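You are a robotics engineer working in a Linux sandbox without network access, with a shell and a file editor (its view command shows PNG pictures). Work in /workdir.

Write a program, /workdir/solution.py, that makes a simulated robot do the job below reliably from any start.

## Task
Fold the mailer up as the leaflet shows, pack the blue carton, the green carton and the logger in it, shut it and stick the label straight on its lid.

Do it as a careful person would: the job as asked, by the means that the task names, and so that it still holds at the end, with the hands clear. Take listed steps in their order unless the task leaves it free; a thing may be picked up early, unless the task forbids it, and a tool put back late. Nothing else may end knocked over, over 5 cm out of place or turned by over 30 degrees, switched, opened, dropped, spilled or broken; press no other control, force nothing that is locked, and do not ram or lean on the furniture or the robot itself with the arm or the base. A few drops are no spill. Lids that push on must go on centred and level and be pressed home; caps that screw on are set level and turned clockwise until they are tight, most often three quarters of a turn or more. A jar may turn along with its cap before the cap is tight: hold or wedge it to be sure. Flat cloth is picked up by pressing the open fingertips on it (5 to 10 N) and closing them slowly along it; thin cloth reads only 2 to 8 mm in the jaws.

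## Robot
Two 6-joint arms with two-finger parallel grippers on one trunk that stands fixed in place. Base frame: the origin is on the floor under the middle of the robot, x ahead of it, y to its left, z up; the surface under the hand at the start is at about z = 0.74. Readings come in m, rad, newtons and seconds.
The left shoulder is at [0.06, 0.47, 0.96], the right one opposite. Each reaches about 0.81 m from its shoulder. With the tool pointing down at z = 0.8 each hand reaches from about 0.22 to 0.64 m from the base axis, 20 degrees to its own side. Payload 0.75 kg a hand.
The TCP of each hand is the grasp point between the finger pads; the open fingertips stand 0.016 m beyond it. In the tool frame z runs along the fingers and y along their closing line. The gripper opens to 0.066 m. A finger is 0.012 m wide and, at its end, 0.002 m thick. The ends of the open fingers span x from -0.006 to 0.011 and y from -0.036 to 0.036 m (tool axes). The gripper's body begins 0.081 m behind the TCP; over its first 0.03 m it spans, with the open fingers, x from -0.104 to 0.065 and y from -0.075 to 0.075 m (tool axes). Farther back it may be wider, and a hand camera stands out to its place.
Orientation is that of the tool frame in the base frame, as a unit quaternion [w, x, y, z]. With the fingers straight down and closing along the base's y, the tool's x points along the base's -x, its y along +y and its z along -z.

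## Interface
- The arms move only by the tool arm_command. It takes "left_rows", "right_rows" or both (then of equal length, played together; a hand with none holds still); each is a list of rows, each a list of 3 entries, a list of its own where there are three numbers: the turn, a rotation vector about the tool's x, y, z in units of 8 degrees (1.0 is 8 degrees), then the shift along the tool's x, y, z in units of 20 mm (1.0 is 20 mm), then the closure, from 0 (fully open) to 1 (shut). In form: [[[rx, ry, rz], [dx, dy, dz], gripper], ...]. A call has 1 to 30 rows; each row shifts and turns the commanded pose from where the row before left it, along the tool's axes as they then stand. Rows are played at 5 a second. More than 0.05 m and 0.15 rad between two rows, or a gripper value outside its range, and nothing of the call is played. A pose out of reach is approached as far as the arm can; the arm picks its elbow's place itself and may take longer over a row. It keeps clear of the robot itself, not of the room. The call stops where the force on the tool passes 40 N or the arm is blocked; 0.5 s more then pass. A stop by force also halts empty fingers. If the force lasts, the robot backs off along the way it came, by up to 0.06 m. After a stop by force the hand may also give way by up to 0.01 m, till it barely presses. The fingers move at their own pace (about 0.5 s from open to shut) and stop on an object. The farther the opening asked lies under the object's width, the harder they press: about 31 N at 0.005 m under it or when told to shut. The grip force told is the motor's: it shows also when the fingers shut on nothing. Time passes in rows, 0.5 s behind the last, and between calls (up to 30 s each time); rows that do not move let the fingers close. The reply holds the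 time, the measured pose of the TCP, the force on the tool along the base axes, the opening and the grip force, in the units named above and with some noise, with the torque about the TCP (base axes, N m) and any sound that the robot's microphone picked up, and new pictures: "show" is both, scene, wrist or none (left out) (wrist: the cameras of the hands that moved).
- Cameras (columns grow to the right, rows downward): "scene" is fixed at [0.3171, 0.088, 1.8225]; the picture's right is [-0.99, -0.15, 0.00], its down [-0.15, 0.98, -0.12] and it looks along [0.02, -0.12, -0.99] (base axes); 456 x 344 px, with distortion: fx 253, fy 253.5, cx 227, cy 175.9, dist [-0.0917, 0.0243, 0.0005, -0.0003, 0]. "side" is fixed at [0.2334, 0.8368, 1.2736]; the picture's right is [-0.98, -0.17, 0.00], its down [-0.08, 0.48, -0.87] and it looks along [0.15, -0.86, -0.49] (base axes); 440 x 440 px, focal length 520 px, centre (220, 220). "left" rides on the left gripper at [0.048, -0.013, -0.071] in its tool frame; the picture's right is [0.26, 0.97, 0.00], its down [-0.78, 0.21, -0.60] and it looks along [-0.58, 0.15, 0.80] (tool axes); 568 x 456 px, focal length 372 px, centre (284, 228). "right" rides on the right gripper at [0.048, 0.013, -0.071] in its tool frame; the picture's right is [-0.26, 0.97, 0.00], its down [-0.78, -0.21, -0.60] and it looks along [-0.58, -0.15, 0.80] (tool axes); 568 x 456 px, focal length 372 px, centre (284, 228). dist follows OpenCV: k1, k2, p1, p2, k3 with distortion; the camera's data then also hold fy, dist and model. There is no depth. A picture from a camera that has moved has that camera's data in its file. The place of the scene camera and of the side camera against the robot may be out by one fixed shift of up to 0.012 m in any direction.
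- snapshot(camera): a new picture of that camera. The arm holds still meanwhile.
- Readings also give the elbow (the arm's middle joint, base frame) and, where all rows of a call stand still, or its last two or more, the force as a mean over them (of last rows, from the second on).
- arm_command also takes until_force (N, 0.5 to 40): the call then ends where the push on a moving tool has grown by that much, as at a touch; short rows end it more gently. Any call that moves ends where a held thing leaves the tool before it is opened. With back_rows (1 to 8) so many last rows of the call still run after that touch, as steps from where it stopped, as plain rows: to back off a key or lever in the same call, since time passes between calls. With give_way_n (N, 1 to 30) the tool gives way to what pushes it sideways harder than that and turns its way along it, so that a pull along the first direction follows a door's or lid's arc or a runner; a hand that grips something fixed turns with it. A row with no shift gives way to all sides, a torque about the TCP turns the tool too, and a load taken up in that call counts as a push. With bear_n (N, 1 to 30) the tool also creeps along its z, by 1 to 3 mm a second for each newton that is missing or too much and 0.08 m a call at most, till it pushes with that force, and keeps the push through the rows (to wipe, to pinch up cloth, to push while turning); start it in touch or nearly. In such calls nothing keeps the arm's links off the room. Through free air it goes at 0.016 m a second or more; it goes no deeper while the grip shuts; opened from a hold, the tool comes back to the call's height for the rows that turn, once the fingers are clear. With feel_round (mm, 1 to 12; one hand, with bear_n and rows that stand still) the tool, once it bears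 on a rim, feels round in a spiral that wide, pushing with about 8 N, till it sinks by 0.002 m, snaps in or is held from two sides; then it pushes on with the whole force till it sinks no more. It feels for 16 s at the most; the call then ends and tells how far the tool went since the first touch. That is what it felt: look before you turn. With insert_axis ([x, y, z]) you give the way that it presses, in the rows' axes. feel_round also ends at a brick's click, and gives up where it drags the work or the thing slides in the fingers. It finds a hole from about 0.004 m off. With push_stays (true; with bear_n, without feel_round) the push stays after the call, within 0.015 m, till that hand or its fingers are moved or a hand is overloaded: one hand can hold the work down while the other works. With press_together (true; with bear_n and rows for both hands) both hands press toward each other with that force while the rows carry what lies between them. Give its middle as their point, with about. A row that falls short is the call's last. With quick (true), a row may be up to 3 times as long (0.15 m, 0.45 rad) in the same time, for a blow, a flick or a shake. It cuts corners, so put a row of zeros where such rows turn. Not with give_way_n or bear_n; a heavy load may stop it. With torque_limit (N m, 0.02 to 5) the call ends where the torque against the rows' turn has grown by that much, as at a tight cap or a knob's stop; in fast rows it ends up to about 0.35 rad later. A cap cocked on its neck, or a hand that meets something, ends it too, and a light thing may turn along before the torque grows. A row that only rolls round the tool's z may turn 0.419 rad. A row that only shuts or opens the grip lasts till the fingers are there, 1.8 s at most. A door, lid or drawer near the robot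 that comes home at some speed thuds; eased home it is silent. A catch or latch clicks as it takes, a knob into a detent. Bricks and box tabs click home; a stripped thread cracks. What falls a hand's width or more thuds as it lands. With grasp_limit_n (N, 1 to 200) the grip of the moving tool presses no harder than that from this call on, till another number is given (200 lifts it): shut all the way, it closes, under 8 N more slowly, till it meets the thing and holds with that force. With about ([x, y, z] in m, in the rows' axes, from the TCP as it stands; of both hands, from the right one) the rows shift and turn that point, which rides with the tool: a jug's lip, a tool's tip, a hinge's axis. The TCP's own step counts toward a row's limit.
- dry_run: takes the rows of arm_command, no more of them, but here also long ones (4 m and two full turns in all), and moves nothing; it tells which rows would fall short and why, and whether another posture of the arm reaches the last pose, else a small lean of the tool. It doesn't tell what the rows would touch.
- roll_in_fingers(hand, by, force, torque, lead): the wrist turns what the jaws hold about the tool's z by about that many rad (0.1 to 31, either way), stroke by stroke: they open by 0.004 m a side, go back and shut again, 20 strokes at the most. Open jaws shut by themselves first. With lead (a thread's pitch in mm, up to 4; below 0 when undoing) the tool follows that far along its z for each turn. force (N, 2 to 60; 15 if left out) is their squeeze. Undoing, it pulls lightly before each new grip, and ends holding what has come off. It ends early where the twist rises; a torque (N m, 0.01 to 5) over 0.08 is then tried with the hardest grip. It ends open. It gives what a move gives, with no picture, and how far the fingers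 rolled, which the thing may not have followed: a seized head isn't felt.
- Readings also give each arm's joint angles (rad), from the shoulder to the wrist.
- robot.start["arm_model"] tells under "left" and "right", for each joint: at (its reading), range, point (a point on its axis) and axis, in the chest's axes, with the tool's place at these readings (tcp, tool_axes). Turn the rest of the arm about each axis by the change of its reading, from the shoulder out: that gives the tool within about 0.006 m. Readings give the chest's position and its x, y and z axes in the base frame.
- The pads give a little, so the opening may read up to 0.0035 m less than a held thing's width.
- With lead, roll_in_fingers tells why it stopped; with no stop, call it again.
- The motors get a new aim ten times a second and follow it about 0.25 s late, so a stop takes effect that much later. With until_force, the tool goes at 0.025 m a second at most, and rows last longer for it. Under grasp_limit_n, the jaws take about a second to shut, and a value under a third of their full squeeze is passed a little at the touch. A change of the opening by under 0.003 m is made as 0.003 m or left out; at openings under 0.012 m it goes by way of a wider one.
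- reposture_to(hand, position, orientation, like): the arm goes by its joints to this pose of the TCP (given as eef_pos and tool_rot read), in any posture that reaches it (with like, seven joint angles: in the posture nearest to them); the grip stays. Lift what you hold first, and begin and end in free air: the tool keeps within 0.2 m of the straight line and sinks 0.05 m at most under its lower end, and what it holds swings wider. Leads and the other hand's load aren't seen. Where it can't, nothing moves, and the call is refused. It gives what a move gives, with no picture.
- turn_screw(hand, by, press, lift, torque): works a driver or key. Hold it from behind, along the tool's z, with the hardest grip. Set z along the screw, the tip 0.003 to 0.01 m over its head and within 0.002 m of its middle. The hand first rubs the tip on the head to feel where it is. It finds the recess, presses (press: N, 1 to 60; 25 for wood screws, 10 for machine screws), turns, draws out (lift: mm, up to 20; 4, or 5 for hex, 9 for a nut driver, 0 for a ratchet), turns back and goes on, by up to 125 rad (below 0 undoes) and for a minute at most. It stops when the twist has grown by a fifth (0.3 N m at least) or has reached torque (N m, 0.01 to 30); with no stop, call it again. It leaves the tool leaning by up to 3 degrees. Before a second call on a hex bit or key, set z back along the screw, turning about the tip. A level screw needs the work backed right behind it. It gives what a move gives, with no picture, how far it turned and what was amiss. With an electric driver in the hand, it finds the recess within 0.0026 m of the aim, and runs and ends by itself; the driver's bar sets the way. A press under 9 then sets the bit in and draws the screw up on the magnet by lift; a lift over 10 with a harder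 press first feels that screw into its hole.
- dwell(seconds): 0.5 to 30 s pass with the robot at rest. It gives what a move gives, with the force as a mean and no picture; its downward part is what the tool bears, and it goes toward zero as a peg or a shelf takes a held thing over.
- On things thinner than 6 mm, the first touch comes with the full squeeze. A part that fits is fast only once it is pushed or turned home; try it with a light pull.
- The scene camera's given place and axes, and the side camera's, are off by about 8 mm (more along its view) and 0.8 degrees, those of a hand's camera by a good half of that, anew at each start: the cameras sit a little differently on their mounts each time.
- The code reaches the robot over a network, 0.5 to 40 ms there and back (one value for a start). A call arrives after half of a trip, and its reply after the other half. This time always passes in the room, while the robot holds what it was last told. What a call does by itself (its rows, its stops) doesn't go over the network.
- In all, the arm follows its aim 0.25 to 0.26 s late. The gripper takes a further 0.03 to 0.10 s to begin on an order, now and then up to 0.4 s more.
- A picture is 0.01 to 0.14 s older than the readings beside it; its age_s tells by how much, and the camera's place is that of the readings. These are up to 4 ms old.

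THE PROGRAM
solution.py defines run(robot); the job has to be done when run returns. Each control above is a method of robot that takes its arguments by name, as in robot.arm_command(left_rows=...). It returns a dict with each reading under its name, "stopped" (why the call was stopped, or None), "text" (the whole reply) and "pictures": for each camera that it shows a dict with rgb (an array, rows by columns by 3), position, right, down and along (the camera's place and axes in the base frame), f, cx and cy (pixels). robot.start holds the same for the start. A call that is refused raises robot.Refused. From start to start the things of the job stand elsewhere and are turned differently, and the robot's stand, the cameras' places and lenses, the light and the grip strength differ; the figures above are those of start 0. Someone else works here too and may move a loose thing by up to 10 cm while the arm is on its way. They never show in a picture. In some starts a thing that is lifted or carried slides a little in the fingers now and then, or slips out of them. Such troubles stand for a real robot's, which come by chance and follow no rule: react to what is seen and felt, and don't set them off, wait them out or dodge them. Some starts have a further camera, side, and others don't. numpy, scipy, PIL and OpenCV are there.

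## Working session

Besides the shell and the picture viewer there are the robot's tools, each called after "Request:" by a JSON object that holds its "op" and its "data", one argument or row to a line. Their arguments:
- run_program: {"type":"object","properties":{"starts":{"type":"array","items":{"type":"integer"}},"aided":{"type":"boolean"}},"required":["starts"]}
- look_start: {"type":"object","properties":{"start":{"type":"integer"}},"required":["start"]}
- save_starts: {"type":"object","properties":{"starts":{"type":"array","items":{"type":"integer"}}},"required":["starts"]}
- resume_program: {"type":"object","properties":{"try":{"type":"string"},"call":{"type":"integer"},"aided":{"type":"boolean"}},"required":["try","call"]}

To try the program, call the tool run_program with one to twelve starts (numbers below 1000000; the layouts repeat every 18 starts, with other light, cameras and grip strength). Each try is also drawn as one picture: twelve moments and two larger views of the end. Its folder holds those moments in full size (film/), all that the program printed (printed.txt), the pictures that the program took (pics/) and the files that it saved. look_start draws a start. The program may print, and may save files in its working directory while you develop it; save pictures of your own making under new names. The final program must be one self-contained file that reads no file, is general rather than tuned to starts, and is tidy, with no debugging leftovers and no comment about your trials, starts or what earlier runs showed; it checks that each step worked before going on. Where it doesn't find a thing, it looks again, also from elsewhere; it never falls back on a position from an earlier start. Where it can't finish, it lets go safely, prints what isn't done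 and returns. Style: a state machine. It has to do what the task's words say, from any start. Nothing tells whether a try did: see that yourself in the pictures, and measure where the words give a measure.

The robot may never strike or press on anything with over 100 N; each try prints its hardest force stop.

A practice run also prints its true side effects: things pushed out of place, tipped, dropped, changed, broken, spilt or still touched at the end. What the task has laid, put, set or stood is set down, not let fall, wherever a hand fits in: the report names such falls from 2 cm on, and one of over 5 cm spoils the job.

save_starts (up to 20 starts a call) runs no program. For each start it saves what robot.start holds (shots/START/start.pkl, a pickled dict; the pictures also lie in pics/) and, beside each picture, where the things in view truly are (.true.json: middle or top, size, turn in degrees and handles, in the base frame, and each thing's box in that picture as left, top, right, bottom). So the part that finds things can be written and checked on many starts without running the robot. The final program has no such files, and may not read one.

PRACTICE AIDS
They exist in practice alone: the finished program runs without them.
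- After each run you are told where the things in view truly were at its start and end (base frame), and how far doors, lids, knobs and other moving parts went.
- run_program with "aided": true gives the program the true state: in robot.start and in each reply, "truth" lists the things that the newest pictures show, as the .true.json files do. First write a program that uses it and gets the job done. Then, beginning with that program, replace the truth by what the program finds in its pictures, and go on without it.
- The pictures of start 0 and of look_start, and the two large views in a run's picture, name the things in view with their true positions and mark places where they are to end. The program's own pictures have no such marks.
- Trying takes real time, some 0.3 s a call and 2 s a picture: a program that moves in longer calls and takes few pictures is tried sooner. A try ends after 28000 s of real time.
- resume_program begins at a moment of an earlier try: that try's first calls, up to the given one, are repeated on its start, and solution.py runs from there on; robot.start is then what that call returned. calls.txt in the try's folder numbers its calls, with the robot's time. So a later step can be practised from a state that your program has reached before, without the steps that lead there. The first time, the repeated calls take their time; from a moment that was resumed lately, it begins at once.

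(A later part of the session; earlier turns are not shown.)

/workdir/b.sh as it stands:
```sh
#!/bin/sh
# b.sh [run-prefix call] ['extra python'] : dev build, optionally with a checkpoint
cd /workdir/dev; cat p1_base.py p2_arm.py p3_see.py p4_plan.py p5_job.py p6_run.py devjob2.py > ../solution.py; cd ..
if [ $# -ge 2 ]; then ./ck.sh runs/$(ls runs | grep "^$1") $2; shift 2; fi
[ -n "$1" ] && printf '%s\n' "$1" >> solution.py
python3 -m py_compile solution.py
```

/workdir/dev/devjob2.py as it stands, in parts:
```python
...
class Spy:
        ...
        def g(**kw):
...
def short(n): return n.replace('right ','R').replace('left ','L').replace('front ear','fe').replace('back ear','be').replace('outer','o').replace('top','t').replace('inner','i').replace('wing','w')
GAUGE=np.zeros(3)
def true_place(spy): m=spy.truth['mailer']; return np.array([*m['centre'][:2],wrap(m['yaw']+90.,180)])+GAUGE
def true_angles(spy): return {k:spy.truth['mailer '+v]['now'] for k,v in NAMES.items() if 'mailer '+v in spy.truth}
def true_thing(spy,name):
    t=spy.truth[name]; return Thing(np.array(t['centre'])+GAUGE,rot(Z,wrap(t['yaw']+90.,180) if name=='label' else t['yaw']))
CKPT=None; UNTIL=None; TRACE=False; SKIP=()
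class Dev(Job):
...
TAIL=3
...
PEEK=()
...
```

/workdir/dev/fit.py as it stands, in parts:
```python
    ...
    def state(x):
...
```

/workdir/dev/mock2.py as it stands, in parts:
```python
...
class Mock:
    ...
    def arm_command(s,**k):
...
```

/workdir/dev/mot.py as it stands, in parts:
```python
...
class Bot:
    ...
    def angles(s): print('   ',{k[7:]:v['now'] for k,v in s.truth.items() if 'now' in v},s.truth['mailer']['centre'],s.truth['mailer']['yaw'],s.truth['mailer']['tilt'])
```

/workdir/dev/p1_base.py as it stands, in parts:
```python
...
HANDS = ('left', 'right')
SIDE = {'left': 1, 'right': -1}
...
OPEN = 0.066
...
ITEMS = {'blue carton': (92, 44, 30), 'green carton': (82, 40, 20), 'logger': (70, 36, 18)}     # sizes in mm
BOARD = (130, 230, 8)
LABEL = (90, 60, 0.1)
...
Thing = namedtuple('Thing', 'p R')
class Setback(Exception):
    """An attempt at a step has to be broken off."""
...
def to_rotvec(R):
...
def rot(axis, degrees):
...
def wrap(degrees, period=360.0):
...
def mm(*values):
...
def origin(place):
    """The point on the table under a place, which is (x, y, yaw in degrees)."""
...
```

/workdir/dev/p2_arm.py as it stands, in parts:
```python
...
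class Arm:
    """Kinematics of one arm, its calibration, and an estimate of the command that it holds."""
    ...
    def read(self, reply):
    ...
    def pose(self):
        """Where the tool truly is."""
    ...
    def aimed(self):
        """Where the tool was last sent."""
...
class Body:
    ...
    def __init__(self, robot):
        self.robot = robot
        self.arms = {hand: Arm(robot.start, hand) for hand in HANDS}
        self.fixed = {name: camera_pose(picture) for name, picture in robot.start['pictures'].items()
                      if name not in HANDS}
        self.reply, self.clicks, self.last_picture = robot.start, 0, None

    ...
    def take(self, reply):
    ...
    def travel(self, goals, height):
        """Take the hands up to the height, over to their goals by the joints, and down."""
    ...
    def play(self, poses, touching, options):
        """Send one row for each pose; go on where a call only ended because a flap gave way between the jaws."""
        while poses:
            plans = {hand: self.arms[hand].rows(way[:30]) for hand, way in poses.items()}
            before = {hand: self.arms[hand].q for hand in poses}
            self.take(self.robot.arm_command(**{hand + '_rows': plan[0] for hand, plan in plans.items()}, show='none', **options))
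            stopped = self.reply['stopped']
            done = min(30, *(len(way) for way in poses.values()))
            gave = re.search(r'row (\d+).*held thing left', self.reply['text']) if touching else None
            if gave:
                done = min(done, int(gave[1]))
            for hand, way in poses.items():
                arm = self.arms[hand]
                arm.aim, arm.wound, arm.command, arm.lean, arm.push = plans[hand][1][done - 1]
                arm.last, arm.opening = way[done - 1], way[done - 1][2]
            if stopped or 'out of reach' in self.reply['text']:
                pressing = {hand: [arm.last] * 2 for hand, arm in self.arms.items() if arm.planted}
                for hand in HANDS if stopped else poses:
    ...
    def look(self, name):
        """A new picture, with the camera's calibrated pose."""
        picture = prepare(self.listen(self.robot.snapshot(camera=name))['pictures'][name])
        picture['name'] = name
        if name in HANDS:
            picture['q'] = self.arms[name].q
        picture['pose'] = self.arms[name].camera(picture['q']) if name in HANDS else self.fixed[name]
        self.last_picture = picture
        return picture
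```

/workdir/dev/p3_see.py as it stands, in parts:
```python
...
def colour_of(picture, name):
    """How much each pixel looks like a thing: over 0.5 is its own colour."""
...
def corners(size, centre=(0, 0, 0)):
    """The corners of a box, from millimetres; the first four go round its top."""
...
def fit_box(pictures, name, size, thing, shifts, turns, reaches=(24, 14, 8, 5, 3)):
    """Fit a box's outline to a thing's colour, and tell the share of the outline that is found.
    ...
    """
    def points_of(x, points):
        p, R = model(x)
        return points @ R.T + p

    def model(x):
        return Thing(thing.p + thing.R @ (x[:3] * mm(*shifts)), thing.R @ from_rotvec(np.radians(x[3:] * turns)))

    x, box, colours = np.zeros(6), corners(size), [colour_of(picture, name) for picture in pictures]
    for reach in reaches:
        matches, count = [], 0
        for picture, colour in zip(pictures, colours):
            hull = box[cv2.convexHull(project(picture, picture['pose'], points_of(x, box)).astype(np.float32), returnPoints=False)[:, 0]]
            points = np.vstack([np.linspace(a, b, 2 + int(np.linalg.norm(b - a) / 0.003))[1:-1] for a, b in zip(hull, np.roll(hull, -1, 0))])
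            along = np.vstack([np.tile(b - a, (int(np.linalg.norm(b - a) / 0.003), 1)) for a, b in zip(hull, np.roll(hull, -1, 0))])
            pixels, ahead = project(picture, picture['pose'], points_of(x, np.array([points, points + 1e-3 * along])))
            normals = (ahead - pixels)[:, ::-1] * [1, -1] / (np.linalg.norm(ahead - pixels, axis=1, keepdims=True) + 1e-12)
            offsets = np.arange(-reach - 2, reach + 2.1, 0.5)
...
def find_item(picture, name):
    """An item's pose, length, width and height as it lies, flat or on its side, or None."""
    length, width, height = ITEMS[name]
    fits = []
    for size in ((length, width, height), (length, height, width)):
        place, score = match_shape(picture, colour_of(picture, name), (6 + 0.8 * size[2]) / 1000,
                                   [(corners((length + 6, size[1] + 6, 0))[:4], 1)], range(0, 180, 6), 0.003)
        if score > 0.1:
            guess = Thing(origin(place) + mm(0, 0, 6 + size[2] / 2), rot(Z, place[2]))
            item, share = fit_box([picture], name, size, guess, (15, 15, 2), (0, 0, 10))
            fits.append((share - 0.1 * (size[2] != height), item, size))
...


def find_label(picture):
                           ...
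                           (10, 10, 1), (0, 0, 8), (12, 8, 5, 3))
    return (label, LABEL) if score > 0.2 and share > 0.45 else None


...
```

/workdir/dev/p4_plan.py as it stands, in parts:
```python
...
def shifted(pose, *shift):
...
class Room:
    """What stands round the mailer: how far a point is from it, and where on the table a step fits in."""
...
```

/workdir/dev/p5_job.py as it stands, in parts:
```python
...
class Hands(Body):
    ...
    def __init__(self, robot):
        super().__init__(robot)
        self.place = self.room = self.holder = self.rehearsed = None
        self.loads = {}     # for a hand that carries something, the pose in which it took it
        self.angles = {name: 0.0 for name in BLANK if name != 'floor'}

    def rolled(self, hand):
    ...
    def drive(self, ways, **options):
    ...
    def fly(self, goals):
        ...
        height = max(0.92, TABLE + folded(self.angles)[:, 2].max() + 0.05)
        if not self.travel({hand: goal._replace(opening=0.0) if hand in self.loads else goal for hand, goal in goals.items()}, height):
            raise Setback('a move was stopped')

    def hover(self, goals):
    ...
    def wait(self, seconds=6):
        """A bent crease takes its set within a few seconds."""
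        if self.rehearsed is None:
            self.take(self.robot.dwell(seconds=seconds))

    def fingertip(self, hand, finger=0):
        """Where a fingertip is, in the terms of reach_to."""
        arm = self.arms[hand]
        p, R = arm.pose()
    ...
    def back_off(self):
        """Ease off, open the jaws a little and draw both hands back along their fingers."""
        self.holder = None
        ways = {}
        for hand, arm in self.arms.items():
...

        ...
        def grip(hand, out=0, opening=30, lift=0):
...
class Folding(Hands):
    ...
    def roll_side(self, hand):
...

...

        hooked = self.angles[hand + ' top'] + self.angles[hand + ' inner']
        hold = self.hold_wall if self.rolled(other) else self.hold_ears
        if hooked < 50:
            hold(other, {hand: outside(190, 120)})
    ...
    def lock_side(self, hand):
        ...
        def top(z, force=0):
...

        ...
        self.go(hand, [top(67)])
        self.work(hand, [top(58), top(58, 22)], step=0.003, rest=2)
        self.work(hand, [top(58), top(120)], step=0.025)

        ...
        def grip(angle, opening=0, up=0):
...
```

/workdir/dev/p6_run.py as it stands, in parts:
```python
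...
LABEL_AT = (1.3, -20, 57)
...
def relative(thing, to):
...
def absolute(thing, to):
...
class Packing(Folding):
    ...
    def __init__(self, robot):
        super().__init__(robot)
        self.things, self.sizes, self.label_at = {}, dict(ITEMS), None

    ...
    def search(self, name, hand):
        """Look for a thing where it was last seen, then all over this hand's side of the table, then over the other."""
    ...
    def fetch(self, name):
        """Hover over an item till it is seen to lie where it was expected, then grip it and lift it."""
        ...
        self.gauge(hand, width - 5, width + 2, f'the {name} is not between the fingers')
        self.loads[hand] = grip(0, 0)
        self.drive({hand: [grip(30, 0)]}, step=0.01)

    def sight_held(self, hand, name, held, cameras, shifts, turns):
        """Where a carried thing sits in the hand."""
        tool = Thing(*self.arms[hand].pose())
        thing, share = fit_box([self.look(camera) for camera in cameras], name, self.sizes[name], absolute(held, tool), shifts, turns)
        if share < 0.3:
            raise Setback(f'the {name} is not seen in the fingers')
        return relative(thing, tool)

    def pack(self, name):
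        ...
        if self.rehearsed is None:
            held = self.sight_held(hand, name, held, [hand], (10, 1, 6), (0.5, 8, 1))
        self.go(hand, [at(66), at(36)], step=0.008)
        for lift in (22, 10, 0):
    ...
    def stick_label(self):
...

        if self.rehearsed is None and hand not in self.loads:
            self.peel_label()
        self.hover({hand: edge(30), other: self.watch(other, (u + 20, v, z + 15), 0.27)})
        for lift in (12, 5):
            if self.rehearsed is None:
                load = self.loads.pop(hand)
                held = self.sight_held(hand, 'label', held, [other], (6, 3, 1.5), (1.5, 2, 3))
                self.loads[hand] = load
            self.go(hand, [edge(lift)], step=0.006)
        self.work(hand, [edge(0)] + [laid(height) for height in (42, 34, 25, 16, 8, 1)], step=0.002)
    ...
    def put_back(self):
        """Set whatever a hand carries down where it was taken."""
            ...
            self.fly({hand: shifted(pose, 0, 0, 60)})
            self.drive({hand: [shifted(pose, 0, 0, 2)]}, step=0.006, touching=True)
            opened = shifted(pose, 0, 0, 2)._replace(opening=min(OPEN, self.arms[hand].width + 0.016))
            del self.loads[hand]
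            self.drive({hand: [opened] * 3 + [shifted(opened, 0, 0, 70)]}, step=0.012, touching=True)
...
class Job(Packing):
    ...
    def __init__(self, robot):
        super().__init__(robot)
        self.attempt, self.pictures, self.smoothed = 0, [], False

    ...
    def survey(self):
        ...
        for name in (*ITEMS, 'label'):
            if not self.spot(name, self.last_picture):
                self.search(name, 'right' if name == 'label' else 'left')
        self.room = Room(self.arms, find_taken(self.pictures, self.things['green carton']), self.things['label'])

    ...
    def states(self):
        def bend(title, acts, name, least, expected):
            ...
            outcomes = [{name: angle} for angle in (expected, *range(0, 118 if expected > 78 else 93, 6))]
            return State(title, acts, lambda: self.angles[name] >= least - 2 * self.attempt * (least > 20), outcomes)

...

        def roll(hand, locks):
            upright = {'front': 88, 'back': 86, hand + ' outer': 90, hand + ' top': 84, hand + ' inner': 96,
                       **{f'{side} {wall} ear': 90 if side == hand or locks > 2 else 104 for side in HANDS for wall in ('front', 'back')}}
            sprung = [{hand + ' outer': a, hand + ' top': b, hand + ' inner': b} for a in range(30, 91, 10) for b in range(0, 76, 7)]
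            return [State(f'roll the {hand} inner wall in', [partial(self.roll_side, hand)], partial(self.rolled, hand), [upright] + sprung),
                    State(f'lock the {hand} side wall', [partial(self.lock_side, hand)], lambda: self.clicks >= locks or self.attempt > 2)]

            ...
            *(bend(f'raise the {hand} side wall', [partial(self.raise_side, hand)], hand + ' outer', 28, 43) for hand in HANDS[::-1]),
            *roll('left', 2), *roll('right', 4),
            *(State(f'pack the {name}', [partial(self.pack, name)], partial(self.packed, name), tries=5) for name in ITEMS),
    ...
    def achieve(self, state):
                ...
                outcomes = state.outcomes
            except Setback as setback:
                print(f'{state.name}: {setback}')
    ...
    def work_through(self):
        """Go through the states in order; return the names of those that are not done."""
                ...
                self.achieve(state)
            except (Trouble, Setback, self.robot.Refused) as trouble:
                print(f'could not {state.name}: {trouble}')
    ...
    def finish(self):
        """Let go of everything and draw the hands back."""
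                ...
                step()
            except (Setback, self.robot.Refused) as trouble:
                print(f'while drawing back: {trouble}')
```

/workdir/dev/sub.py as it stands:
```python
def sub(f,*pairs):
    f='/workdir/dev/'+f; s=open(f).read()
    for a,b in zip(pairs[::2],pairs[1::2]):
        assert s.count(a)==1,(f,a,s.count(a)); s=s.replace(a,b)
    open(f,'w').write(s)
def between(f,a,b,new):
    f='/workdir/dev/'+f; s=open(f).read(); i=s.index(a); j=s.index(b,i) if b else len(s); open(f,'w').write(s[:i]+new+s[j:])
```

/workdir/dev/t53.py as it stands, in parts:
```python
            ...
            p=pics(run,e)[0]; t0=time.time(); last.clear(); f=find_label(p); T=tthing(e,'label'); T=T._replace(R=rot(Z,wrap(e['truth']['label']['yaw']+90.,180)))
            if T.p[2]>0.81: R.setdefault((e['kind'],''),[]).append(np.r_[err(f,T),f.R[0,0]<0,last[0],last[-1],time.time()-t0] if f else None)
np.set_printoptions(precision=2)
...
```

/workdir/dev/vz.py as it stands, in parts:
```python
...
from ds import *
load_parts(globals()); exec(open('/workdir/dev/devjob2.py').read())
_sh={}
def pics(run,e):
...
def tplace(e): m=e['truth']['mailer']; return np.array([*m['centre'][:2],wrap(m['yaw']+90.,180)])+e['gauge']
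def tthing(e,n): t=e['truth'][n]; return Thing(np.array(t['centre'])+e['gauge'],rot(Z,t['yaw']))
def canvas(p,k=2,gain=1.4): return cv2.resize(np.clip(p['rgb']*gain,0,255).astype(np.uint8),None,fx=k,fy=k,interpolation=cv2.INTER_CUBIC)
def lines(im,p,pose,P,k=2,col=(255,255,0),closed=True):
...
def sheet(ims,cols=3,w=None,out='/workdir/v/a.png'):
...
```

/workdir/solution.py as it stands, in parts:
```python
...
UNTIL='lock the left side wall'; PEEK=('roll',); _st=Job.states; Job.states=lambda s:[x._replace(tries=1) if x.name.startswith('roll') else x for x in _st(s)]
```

```bash
cd /workdir/dev; cat > /tmp/e.py <<'EOF'
exec(open('/workdir/dev/sub.py').read())
sub('p2_arm.py',"        self.last_picture = picture\n","","self.reply, self.clicks, self.last_picture = robot.start, 0, None","self.reply, self.clicks = robot.start, 0",
"            self.take(self.robot.arm_command(**{hand + '_rows': plan[0] for hand, plan in plans.items()}, show='none', **options))\n",
'''            try:
                self.take(self.robot.arm_command(**{hand + '_rows': plan[0] for hand, plan in plans.items()}, show='none', **options))
            except self.robot.Refused as refusal:
                raise Setback(f'a move was refused: {refusal}')
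''')
sub('p3_see.py',"score > 0.2 and share > 0.45 else","score > 0.2 and share > 0.6 else")
sub('p5_job.py','''        if not self.travel({hand: goal._replace(opening=0.0) if hand in self.loads else goal for hand, goal in goals.items()}, height):
            raise Setback('a move was stopped')
''','''        for _ in range(2):
            if self.travel({hand: goal._replace(opening=0.0) if hand in self.loads else goal for hand, goal in goals.items()}, height):
                return
            self.back_off()
        raise Setback('the way is blocked')
''','''        """Ease off, open the jaws a little and draw both hands back along their fingers."""
        self.holder = None
''','''        """Ease off, open empty jaws a little and draw both hands back along their fingers."""
        self.holder = None
        self.loads = {hand: pose for hand, pose in self.loads.items() if self.arms[hand].width > pose.opening - 0.008}
''',"        self.place = self.room = self.holder = self.rehearsed = None\n","        self.place = self.room = self.holder = self.rehearsed = None\n        self.attempt = 0\n",
"top(58, 22)]","top(58, 22 + 2 * self.attempt)]",
"        hold = self.hold_wall if self.rolled(other) else self.hold_ears\n","        hold, self.clicks = self.hold_wall if self.rolled(other) else self.hold_ears, 0\n")
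sub('p6_run.py','''        if self.rehearsed is None:
            if self.arms[hand].width < 0.02:
                self.loads.pop(hand, None)
            if hand not in self.loads:
                self.fetch(name)
''','''        if self.rehearsed is None and hand not in self.loads:
            self.fetch(name)
''',"        self.loads[hand] = grip(0, 0)\n","        self.loads[hand] = grip(0, width)\n",
'''            held = self.sight_held(hand, name, held, [hand], (10, 1, 6), (0.5, 8, 1))
''','''            held = self.sight_held(hand, name, held, hand, (10, 1, 6), (0.5, 8, 1))
''','''                load = self.loads.pop(hand)
                held = self.sight_held(hand, 'label', held, [other], (6, 3, 1.5), (1.5, 2, 3))
                self.loads[hand] = load
''','''                held = self.sight_held(hand, 'label', held, other, (6, 3, 1.5), (1.5, 2, 3))
''',"held, cameras, shifts","held, camera, shifts","[self.look(camera) for camera in cameras]","[self.look(camera)]",
"            raise Setback(f'the {name} is not seen in the fingers')","            self.put_back()\n            raise Setback(f'the {name} is not seen to sit in the fingers')",
'''            self.drive({hand: [shifted(pose, 0, 0, 2)]}, step=0.006, touching=True)
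            opened = shifted(pose, 0, 0, 2)._replace(opening=min(OPEN, self.arms[hand].width + 0.016))
''','''            self.drive({hand: [shifted(pose, 0, 0, 2)._replace(opening=0.0)]}, step=0.006, touching=True)
            opened = shifted(pose, 0, 0, 2)._replace(opening=pose.opening + 0.016)
''',"self.attempt, self.pictures, self.smoothed = 0, [], False","self.pictures, self.smoothed = [], False",
'''            if not self.spot(name, self.last_picture):
                self.search(name, 'right' if name == 'label' else 'left')
''','''            self.search(name, 'right' if name == 'label' else 'left')
''',"least - 2 * self.attempt * (least > 20)","least - 2 * self.attempt","def roll(hand, locks):","def roll(hand, first):","90 if side == hand or locks > 2 else 104","104 if first and side != hand else 90",
"self.clicks >= locks or","self.clicks >= 2 or","*roll('left', 2), *roll('right', 4)","*roll('left', True), *roll('right', False)",
"except (Trouble, Setback, self.robot.Refused) as","except (Trouble, Setback) as","except (Setback, self.robot.Refused) as","except Setback as",
"self.things, self.sizes, self.label_at = {}, dict(ITEMS), None","self.things, self.sizes, self.label_at = {}, dict(ITEMS, label=LABEL), None")
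EOF
python3 /tmp/e.py
python3 - <<'EOF'
s=open('/workdir/dev/devjob2.py').read()
head=s[:s.index('CKPT=None')]
open('/workdir/dev/devjob2.py','w').write(head+'''CKPT=None; UNTIL=None; TRACE=False; SKIP=(); PEEK=(); TAIL=3
def _pack(v):
    if isinstance(v,(Thing,Pose)): return ('!'+type(v).__name__,tuple(v))
    if isinstance(v,dict): return {k:_pack(x) for k,x in v.items()}
    return v
def _unpack(v):
    if isinstance(v,tuple) and len(v)==2 and isinstance(v[0],str) and v[0][0]=='!': return globals()[v[0][1:]](*v[1])
    if isinstance(v,dict): return {k:_unpack(x) for k,x in v.items()}
    return v
def yaw_of(R): return np.degrees(np.arctan2(R[1,0],R[0,0]))
class Dev(Job):
    """logs and checkpoints; the truth is only printed"""
    log=[]; state=None; shown={}; seen=[]
    def look(s,name):
        p=super().look(name); p['shot']=s.robot.shots; s.seen=s.seen[-2:]+[p]; return p
    def record(s,kind,pictures,**more):
        keep=('name','pose','q','f','fy','cx','cy','dist','shot','position','right','down','along')
        s.log.append(dict(kind=kind,n=s.robot.n,state=s.state,attempt=s.attempt,pictures=[{k:p[k] for k in keep if k in p} for p in pictures],
            truth=dict(s.robot.truth),fresh=set(s.robot.fresh),place=s.place,angles=dict(s.angles),hands={h:(*a.pose(),a.width) for h,a in s.arms.items()},gauge=GAUGE.copy(),**_pack(more))); s.robot.fresh=set()
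    def calibrate_on_blank(s):
        super().calibrate_on_blank(); s.record('survey',s.pictures[:-len(s.fixed)])
        if s.robot.truth: GAUGE[:2]=(s.place-true_place(s.robot))[:2]; print('  gauge',GAUGE*1000,s.place-true_place(s.robot))
    def inspect(s,outcomes=({},)):
        before=(s.place,dict(s.angles)); n=s.robot.shots
        try: super().inspect(outcomes)
        finally: s.record('inspect',s.pictures,before=before,outcomes=outcomes)
        a=true_angles(s.robot); ch=[k for k,v in s.angles.items() if abs(v-s.shown.get(k,0))>2.5 or abs(a.get(k,0)-s.shown.get(k+'!',0))>5]
        s.shown={**s.shown,**{k:s.angles[k] for k in ch},**{k+'!':a.get(k,0) for k in ch}}
        print(f'  [{s.robot.n}]',' '.join(f'{short(k)}={s.angles[k]:.0f}'+(f'({a[k]:.0f})' if k in a else '') for k in ch),'|',s.place*[1000,1000,1],
              (s.place-true_place(s.robot))*[1000,1000,1] if a else '','AGAIN'*(s.robot.shots>n+3))
    def confirm(s,hands):
        ok=super().confirm(hands); s.record('confirm',s.seen[-2:],ok=ok)
        if not ok: print('  DOUBT')
        return ok
    def spot(s,name,picture):
        ok=super().spot(name,picture); s.record('spot',[picture],name=name,ok=ok)
        if not ok: print('  NOT SEEN',name)
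        elif name in s.robot.truth:
            t=relative(s.things[name],true_thing(s.robot,name)); print('  spot',name,t.p*1000,'%.1f'%wrap(yaw_of(t.R),360 if name=='label' else 180),'SIDE'*(s.sizes[name]!=ITEMS.get(name,LABEL)))
        return ok
    def sight_held(s,hand,name,held,camera,*a):
        try: new=super().sight_held(hand,name,held,camera,*a)
        finally: s.record('held',s.seen[-1:],name=name,held=held)
        d=relative(new,held); print('  held',name,d.p*1000,np.degrees(to_rotvec(d.R)),end='')
        print(' err',(absolute(new,Thing(*s.arms[hand].pose())).p-true_thing(s.robot,name).p)@rot(Z,s.place[2])*1000) if s.robot.truth else print()
        return new
    def packed(s,name):
        ok=super().packed(name)
        if ok and s.robot.truth:
            for n in ITEMS:
                t=relative(true_thing(s.robot,n),Thing(origin(s.place),rot(Z,s.place[2])))
                if abs(t.p[1])<0.09 and (n==name or name=='logger'): print('  in',n,t.p*1000,'%.0f'%wrap(yaw_of(t.R),180),'tilt',s.robot.truth[n]['tilt'])
        return ok
    def labelled(s):
        ok=super().labelled()
        if ok:
            print('  label seen at',s.label_at,end=' ')
            if s.robot.truth: t=relative(true_thing(s.robot,'label'),Thing(origin(s.place),rot(Z,s.place[2]))); print('true',t.p*1000,'%.0f'%wrap(yaw_of(t.R),180),s.robot.truth['label']['foot_top_z'],end='')
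            print()
        return ok
    def bring(s,acts,later=None):
        act=super().bring(acts,later)
        if len(acts)>1: print('  by',HANDS[acts.index(act)])
        return act
    def slide(s,goal): print('  slide',goal*[1000,1000,1]); super().slide(goal)
    def drag(s,goal): print('  drag',goal*[1000,1000,1]); super().drag(goal)
    def move(s,ways,**k):
        ok=super().move(ways,**k)
        if TRACE and s.place is not None and (k.get('touching') or not ok):
            for h in ways:
                a=s.arms[h]; e=1000*(a.pose()[0]-a.last[0])@rot(Z,s.place[2])*[1,SIDE[h],1]; print('     ',s.robot.n,h[0],'tip',s.fingertip(h),'err',e,'F',a.force,'w %.1f'%(a.width*1000))
        return ok
    def work(s,hand,way,**k):
        super().work(hand,way,**k)
        if s.rehearsed is None and s.state and s.state.startswith(PEEK):
            for c in ('scene',*HANDS): s.look(c)
            a=true_angles(s.robot); m=s.robot.truth['mailer']
            print('     ',s.robot.n,hand[0],' '.join(f'{short(k)}={a[k]:.0f}' for k in a if abs(a[k])>3),'|',(true_place(s.robot)-s.place)*[1000,1000,1],m['tilt'],
                  *[f'{h[0]}{s.fingertip(h)}{1000*(s.arms[h].pose()[0]-s.arms[h].aimed()[0])@rot(Z,s.place[2])*[1,SIDE[h],1]} w{s.arms[h].width*1000:.0f}' for h in HANDS])
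    def save(s):
        d={k:v for k,v in s.__dict__.items() if k not in ('robot','reply','room','arms','log','pictures','seen')}
        pickle.dump(dict(gauge=GAUGE,n=s.robot.n,truth=s.robot.truth,d=_pack(d),arms={h:{k:tuple(v) if k=='last' else v for k,v in a.__dict__.items()} for h,a in s.arms.items()},room=s.room.layers),open(f'ck_{s.robot.n}.pkl','wb'))
    def load(s):
        c=pickle.loads(zlib.decompress(base64.b64decode(CKPT))); s.robot.n=c['n']; GAUGE[:]=c['gauge']; s.robot.truth=c['truth'] if s.robot.truth else {}; s.__dict__.update(_unpack(c['d']))
        for h,v in c['arms'].items(): a=Arm.__new__(Arm); a.__dict__.update(v); s.arms[h]=a
        s.room=Room.__new__(Room); s.room.arms=s.arms; s.room.layers=c['room']
        if not s.things: s.things={n:true_thing(s.robot,n) for n in (*ITEMS,'label')}
        s.pictures=[s.look(n) for n in (*HANDS,'scene')]
    def states(s):
        states=super().states(); names=[x.name for x in states]
        return [x for x in states[names.index(s.state) if s.state else 0:names.index(UNTIL) if UNTIL else None] if x.name not in SKIP]
    def achieve(s,state):
        s.state=state.name
        if s.room: s.save()
        print(s.robot.n,state.name); super().achieve(state)
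def run(robot):
    import contextlib
    with open('out.txt','w',buffering=1) as f, contextlib.redirect_stdout(f): run2(robot)
    print(''.join(open('out.txt').readlines()[-TAIL:]))
def run2(robot):
    job=Dev(Spy(robot)); t0=time.time(); undone='?'
    try:
        if CKPT: job.load()
        undone=job.work_through()
        if UNTIL and not undone: job.state=UNTIL; job.save()
        else: job.finish()
    except Exception: print(traceback.format_exc()[-700:])
    pickle.dump(job.log,open('log.pkl','wb')); print('undone',undone[:1],'calls',job.robot.n,'real %.0f s'%(time.time()-t0))
''')
EOF
cat > t56.py <<'EOF'
from vz import *
import vz
_fit=fit_box
R={}
for run in ['070_start%d'%n for n in (18,19,22,26,27,28,30,32)]:
    for e in log(run):
        if e['kind']=='held':
            P=pics(run,e); name=e['name']; tool=Thing(*e['hands']['left'][:2]); T=tthing(e,name); g=absolute(Thing(*e['held']),tool)
            for d in ((0,0,0),(10,0,4),(-10,0,-4)):
                t,share=fit_box(P[:1],name,ITEMS[name],g._replace(p=g.p+g.R@mm(*d)),(10,1,6),(0.5,8,1))
                R.setdefault((name,d),[]).append(np.r_[(t.p-T.p)@g.R*1000,np.degrees(to_rotvec(g.R.T@t.R)),share])
        if e['kind']=='held label':
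            P=pics(run,e); tool=Thing(*e['hands']['right'][:2]); T=tthing(e,'label'); h=Thing(*e['held']); g=absolute(h._replace(p=h.p-h.R@mm(45+6,0,0)),tool)
            t,share=fit_box(P[:1],'label',LABEL,g,(6,3,1.5),(1.5,2,3))
            R.setdefault(('label',np.linalg.norm(T.p-g.p)<0.05),[]).append(np.r_[(t.p-T.p)@g.R*1000,np.degrees(to_rotvec(g.R.T@t.R)),share])
        if e['kind']=='inspect' and (e['state'] or '').startswith(('stick','smooth','shut')):
            P=pics(run,e); pl=tplace(e); M=Thing(origin(pl),rot(Z,pl[2])); T=tthing(e,'label')
            t,share=fit_box(P[:2],'label',LABEL,absolute(Thing(mm(*LABEL_AT),np.eye(3)),M),(10,10,1),(0,0,6))
            R.setdefault(('lid',np.linalg.norm(T.p-M.p)<0.08,e['state'][:5]),[]).append(np.r_[(t.p-T.p)@M.R*1000,np.degrees(to_rotvec(M.R.T@t.R)),share])
np.set_printoptions(precision=2)
for k,v in R.items():
    v=np.array(v); print(k,len(v),v.mean(0)[:6],v.std(0)[:6],'%.2f..%.2f'%(v[:,6].min(),v[:,6].max()))
EOF
python3 t56.py
```

```text
('blue carton', (0, 0, 0)) 8 [-1.12 -1.12 -2.92 -0.03  1.14  0.02] [1.59 0.75 0.86 0.06 2.82 0.28] 0.58..0.72
('blue carton', (10, 0, 4)) 8 [ 0.24 -1.07 -3.28 -0.03 -0.29  0.  ] [5.9  0.7  1.31 0.06 2.19 0.32] 0.43..0.70
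('blue carton', (-10, 0, -4)) 8 [-5.13 -1.16 -4.03 -0.04 -0.92  0.02] [3.89 0.64 1.05 0.07 1.15 0.42] 0.49..0.70
('green carton', (0, 0, 0)) 8 [-1.13 -1.27 -3.97  0.03  2.78 -0.  ] [1.39 0.73 1.01 0.08 2.82 0.29] 0.51..0.69
('green carton', (10, 0, 4)) 8 [ 2.3  -1.24 -3.8   0.05  1.2   0.08] [5.98 0.78 0.95 0.06 3.44 0.24] 0.38..0.62
('green carton', (-10, 0, -4)) 8 [-3.34 -1.26 -4.72  0.02  0.97 -0.03] [3.23 0.74 0.88 0.07 2.44 0.3 ] 0.47..0.68
('logger', (0, 0, 0)) 8 [-0.37 -0.63 -4.29  0.05  0.92 -0.12] [0.58 0.43 1.11 0.02 0.41 0.19] 0.69..0.82
('logger', (10, 0, 4)) 8 [ 3.02 -0.64 -4.58  0.05 -0.65 -0.07] [6.26 0.44 1.31 0.03 2.68 0.21] 0.37..0.82
('logger', (-10, 0, -4)) 8 [-5.33 -0.66 -4.96  0.02 -0.62 -0.08] [4.96 0.45 1.32 0.03 1.69 0.21] 0.35..0.82
('lid', np.False_, 'shut ') 16 [163.38 314.4   -8.63   0.     0.    -0.16] [58.98 43.23 24.81  0.    0.    0.99] 0.00..0.15
('label', np.True_) 14 [-1.27  0.87  1.86 -0.65 -0.76 -0.77] [0.35 0.95 0.48 0.45 0.56 0.48] 0.71..0.84
('lid', np.True_, 'stick') 7 [-0.05 -0.5   0.04  0.    0.    0.13] [0.92 0.46 0.36 0.   0.   0.42] 0.84..0.99
('lid', np.True_, 'smoot') 7 [-0.15 -0.25 -0.08  0.    0.    0.15] [0.79 0.61 0.42 0.   0.   0.39] 0.82..0.99
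('label', np.False_) 3 [-20.67 268.34 143.5    0.04   0.02   0.03] [66.87 42.95 36.67  0.03  0.02  0.03] 0.00..0.01
('lid', np.False_, 'stick') 5 [ 72.   255.82  42.     0.     0.     0.  ] [58.04 36.17 30.    0.    0.    0.  ] 0.00..0.00
```

```bash
cd /workdir/dev; grep -h "held " ../runs/070_start{18,19,22,26}/out.txt | head -12; cat > t57.py <<'EOF'
from vz import *
ims=[]
def box(im,p,t,size,col):
    c=corners(size)@t.R.T+t.p
    for q in (c[:4],c[4:]): lines(im,p,p['pose'],q,1,col)
for run in ['070_start%d'%n for n in (18,26)]:
    for e in log(run):
        if e['kind']=='held':
            P=pics(run,e); p=P[0]; name=e['name']; tool=Thing(*e['hands']['left'][:2]); T=tthing(e,name); g=absolute(Thing(*e['held']),tool)
            t,share=fit_box(P[:1],name,ITEMS[name],g,(10,1,6),(0.5,8,1),(60,35,20,10,5,3))
            im=canvas(p,1,1.8); m=(colour_of(p,name)>0.5).astype(np.uint8); cv2.drawContours(im,cv2.findContours(m,cv2.RETR_LIST,cv2.CHAIN_APPROX_NONE)[0],-1,(255,0,255),1)
            box(im,p,t,ITEMS[name],(255,255,0)); box(im,p,g,ITEMS[name],(0,255,255)); ims.append(im[:400,100:520])
sheet(ims,3)
EOF
python3 t57.py
```

```text
  held blue carton [-1.3  0.4 -2.4] tilt 0
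  held green carton [-0.6  0.3 -1.3] tilt 0
  held logger [ 0.1  0.4 -4.3] tilt 1
  held blue carton [-2.2  0.7  0.3] tilt 0
  held green carton [-1.5  1.  -1.4] tilt 0
  held logger [-2.4  0.9  0. ] tilt 0
  held blue carton [ 1.8  0.9 -0.5] tilt 1
  held green carton [1.6 0.9 0.5] tilt 0
  held logger [ 1.7  1.2 -0.9] tilt 1
  held blue carton [ 1.8  1.2 -1.4] tilt 0
  held green carton [-1.4  0.5  0.5] tilt 0
  held logger [-2.8  0.6 -1.4] tilt 0
```

View /workdir/v/a.png

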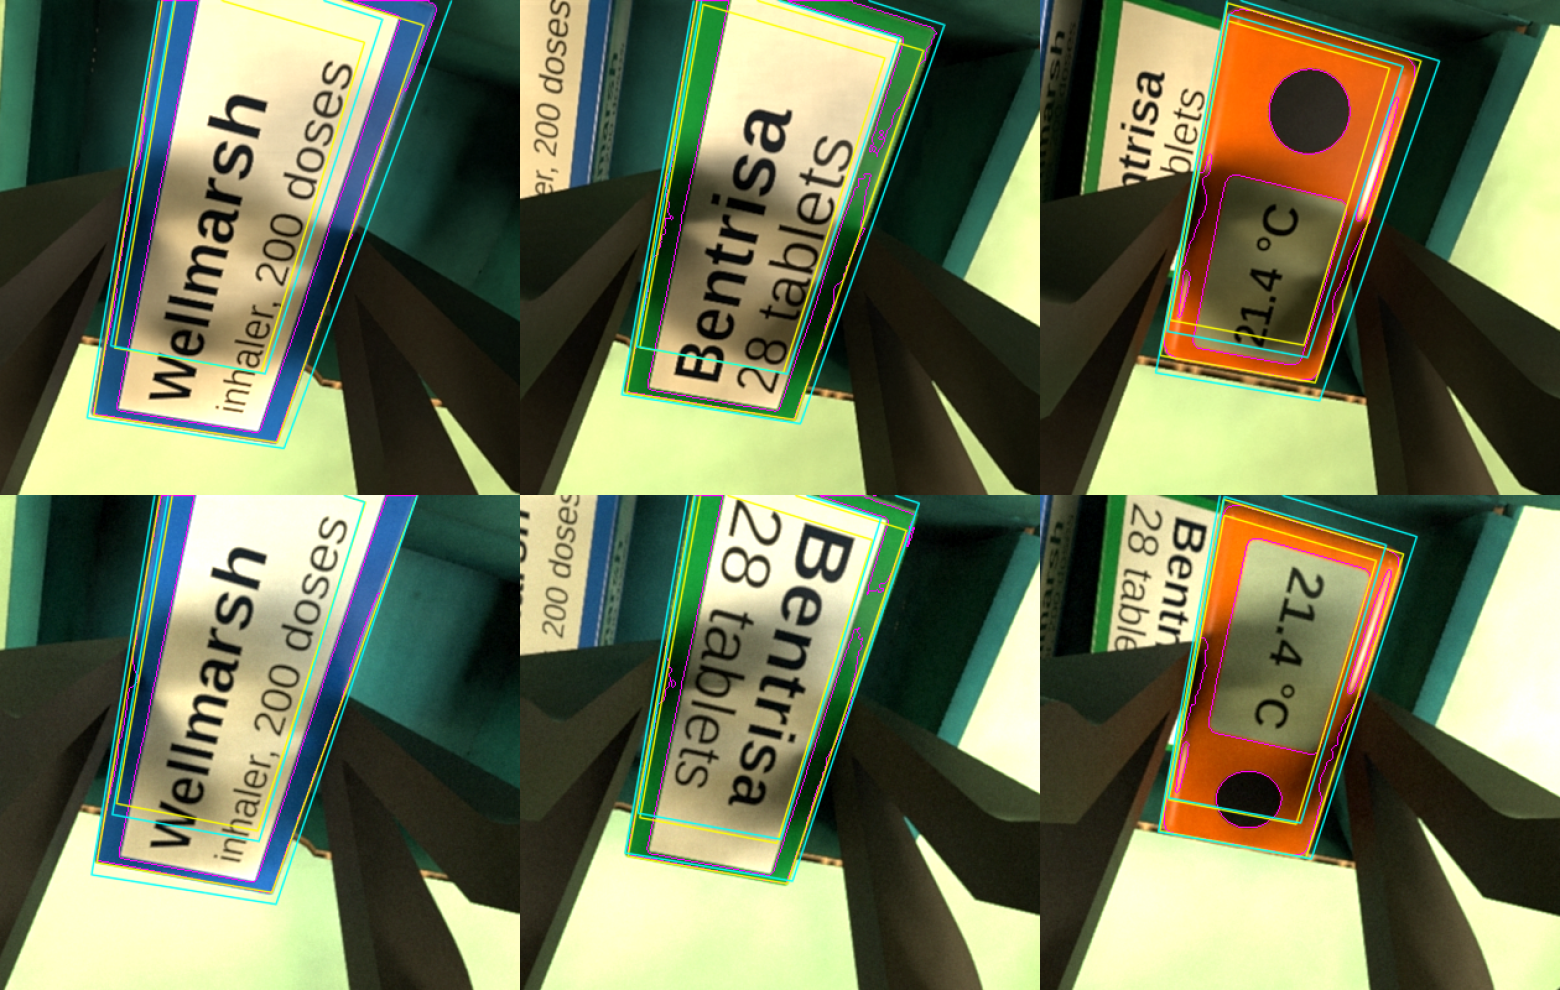

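```bash
cd /workdir/dev; cat > /tmp/e.py <<'EOF'
exec(open('/workdir/dev/sub.py').read())
sub('p3_see.py',"    x, box, colours = np.zeros(6), corners(size), [colour_of(picture, name) for picture in pictures]\n",
"    x, colours = np.zeros(6), [colour_of(picture, name) for picture in pictures]\n    box = corners(np.subtract(size, 1.3 if name in ITEMS else 0))     # the items' edges are rounded\n",
"        if score > 0.1:\n","        if score > 0.04:\n")
sub('p6_run.py',"absolute(held, tool), shifts, turns)","absolute(held, tool), shifts, turns,\n                               (70, 40, 24, 14, 8, 5, 3)[2 * (camera != hand):])")
sub('t56.py',"(10,1,6),(0.5,8,1))","(10,1,4),(0.5,6,1),(70,40,24,14,8,5,3))")
sub('p6_run.py',"(10, 1, 6), (0.5, 8, 1)","(10, 1, 4), (0.5, 6, 1)")
EOF
python3 /tmp/e.py; python3 t56.py | head -9; sed -i 's/if T.p\[2\]>0.81/if f: f=f[0]\n            if T.p[2]>0.81/' t53.py; python3 t53.py | grep -A2 -E "'item'|'label'"; cd ..; ./b.sh "UNTIL='pry the left side flap'; TAIL=9"
```

```text
('blue carton', (0, 0, 0)) 8 [-0.43 -0.73  0.01 -0.04 -0.23  0.06] [1.04 0.63 0.71 0.07 1.75 0.33] 0.58..0.70
('blue carton', (10, 0, 4)) 8 [-0.34 -0.7   0.13 -0.04 -0.23  0.09] [1.09 0.62 0.69 0.07 1.87 0.32] 0.58..0.68
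('blue carton', (-10, 0, -4)) 8 [-0.78 -0.74 -0.46 -0.05 -0.17  0.05] [1.37 0.61 1.1  0.07 1.57 0.34] 0.58..0.72
('green carton', (0, 0, 0)) 8 [-0.27 -0.74 -0.5   0.03  1.07 -0.02] [0.97 0.74 0.6  0.08 2.08 0.32] 0.57..0.67
('green carton', (10, 0, 4)) 8 [ 0.03 -0.73 -0.14  0.04  1.14 -0.02] [0.85 0.74 0.71 0.07 2.03 0.32] 0.45..0.67
('green carton', (-10, 0, -4)) 8 [-0.34 -0.78 -0.94  0.02  1.84 -0.07] [1.   0.67 0.84 0.08 1.57 0.33] 0.55..0.67
('logger', (0, 0, 0)) 8 [ 0.12 -0.25 -1.12 -0.01 -0.74 -0.01] [0.62 0.41 1.19 0.02 0.5  0.17] 0.76..0.86
('logger', (10, 0, 4)) 8 [ 0.12 -0.24 -1.05 -0.   -0.82  0.01] [0.62 0.41 1.18 0.02 0.53 0.16] 0.76..0.88
('logger', (-10, 0, -4)) 8 [ 0.12 -0.26 -1.17 -0.02 -0.68 -0.  ] [0.62 0.4  1.17 0.02 0.48 0.17] 0.77..0.86
('item', 'blue carton') 8 of 8
   mean [ 0.39  0.28  2.3  -0.02  0.    0.96  0.3   0.13] 
   sd   [1.47 1.19 0.45 0.28 0.   0.03 0.13 0.01] minshare 0.9090909090909091
--
('item', 'green carton') 8 of 8
   mean [0.56 0.05 1.68 0.05 0.   0.96 0.44 0.13] 
   sd   [1.13 0.78 0.42 0.23 0.   0.1  0.05 0.01] minshare 0.6842105263157895
--
('item', 'logger') 8 of 8
   mean [0.79 0.24 1.74 0.03 0.   0.96 0.39 0.11] 
   sd   [1.19 0.93 0.69 0.26 0.   0.09 0.1  0.  ] minshare 0.7121212121212122
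('label', '') 16 of 16
   mean [-1.26 -0.05  1.45 -0.09  0.    0.91  0.91  0.06] 
   sd   [1.14 0.91 0.29 0.35 0.   0.08 0.08 0.01] minshare 0.73
```

```bash
cd /workdir/dev; cat > /tmp/e.py <<'EOF'
exec(open('/workdir/dev/sub.py').read())
sub('p3_see.py',"    x, colours = np.zeros(6), [colour_of(picture, name) for picture in pictures]\n    box = corners(np.subtract(size, 1.3 if name in ITEMS else 0))     # the items' edges are rounded\n",
"    x, box, colours = np.zeros(6), corners(size), [colour_of(picture, name) for picture in pictures]\n",
"(6 + 0.8 * size[2]) / 1000","(BOARD[2] + 0.8 * size[2]) / 1000","mm(0, 0, 6 + size[2] / 2)","mm(0, 0, BOARD[2] + size[2] / 2)",
"fit_box([picture], name, size, guess, (15, 15, 2), (0, 0, 10))","fit_box([picture], name, np.subtract(size, 0.4), guess, (15, 15, 3), (0, 0, 10))")
between('p6_run.py',"        tool = Thing(*self.arms[hand].pose())\n","        if share < 0.3:",'''        tool, near = Thing(*self.arms[hand].pose()), camera == hand
        size = np.subtract(self.sizes[name], 1.3 * near)     # from so near, rounded edges make it look smaller
        thing, share = fit_box([self.look(camera)], name, size, absolute(held, tool), shifts, turns, (70, 40) * near + (24, 14, 8, 5, 3))
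''')
EOF
python3 /tmp/e.py; python3 t53.py | grep -A2 -E "'item'" | head -11; cd ..; ./b.sh "UNTIL='pry the left side flap'; TAIL=8"
```

```text
('item', 'blue carton') 8 of 8
   mean [ 0.25  0.17  0.39 -0.02  0.    0.96  0.32  0.13] 
   sd   [1.42 1.13 0.6  0.25 0.   0.04 0.13 0.01] minshare 0.9090909090909091
--
('item', 'green carton') 8 of 8
   mean [ 0.46 -0.09 -0.17 -0.01  0.    0.98  0.44  0.13] 
   sd   [1.12 0.6  0.36 0.21 0.   0.03 0.04 0.01] minshare 0.925
--
('item', 'logger') 8 of 8
   mean [ 0.65  0.14 -0.18 -0.01  0.    0.99  0.27  0.12] 
   sd   [1.11 0.81 0.66 0.26 0.   0.01 0.15 0.  ] minshare 0.9705882352941176
```

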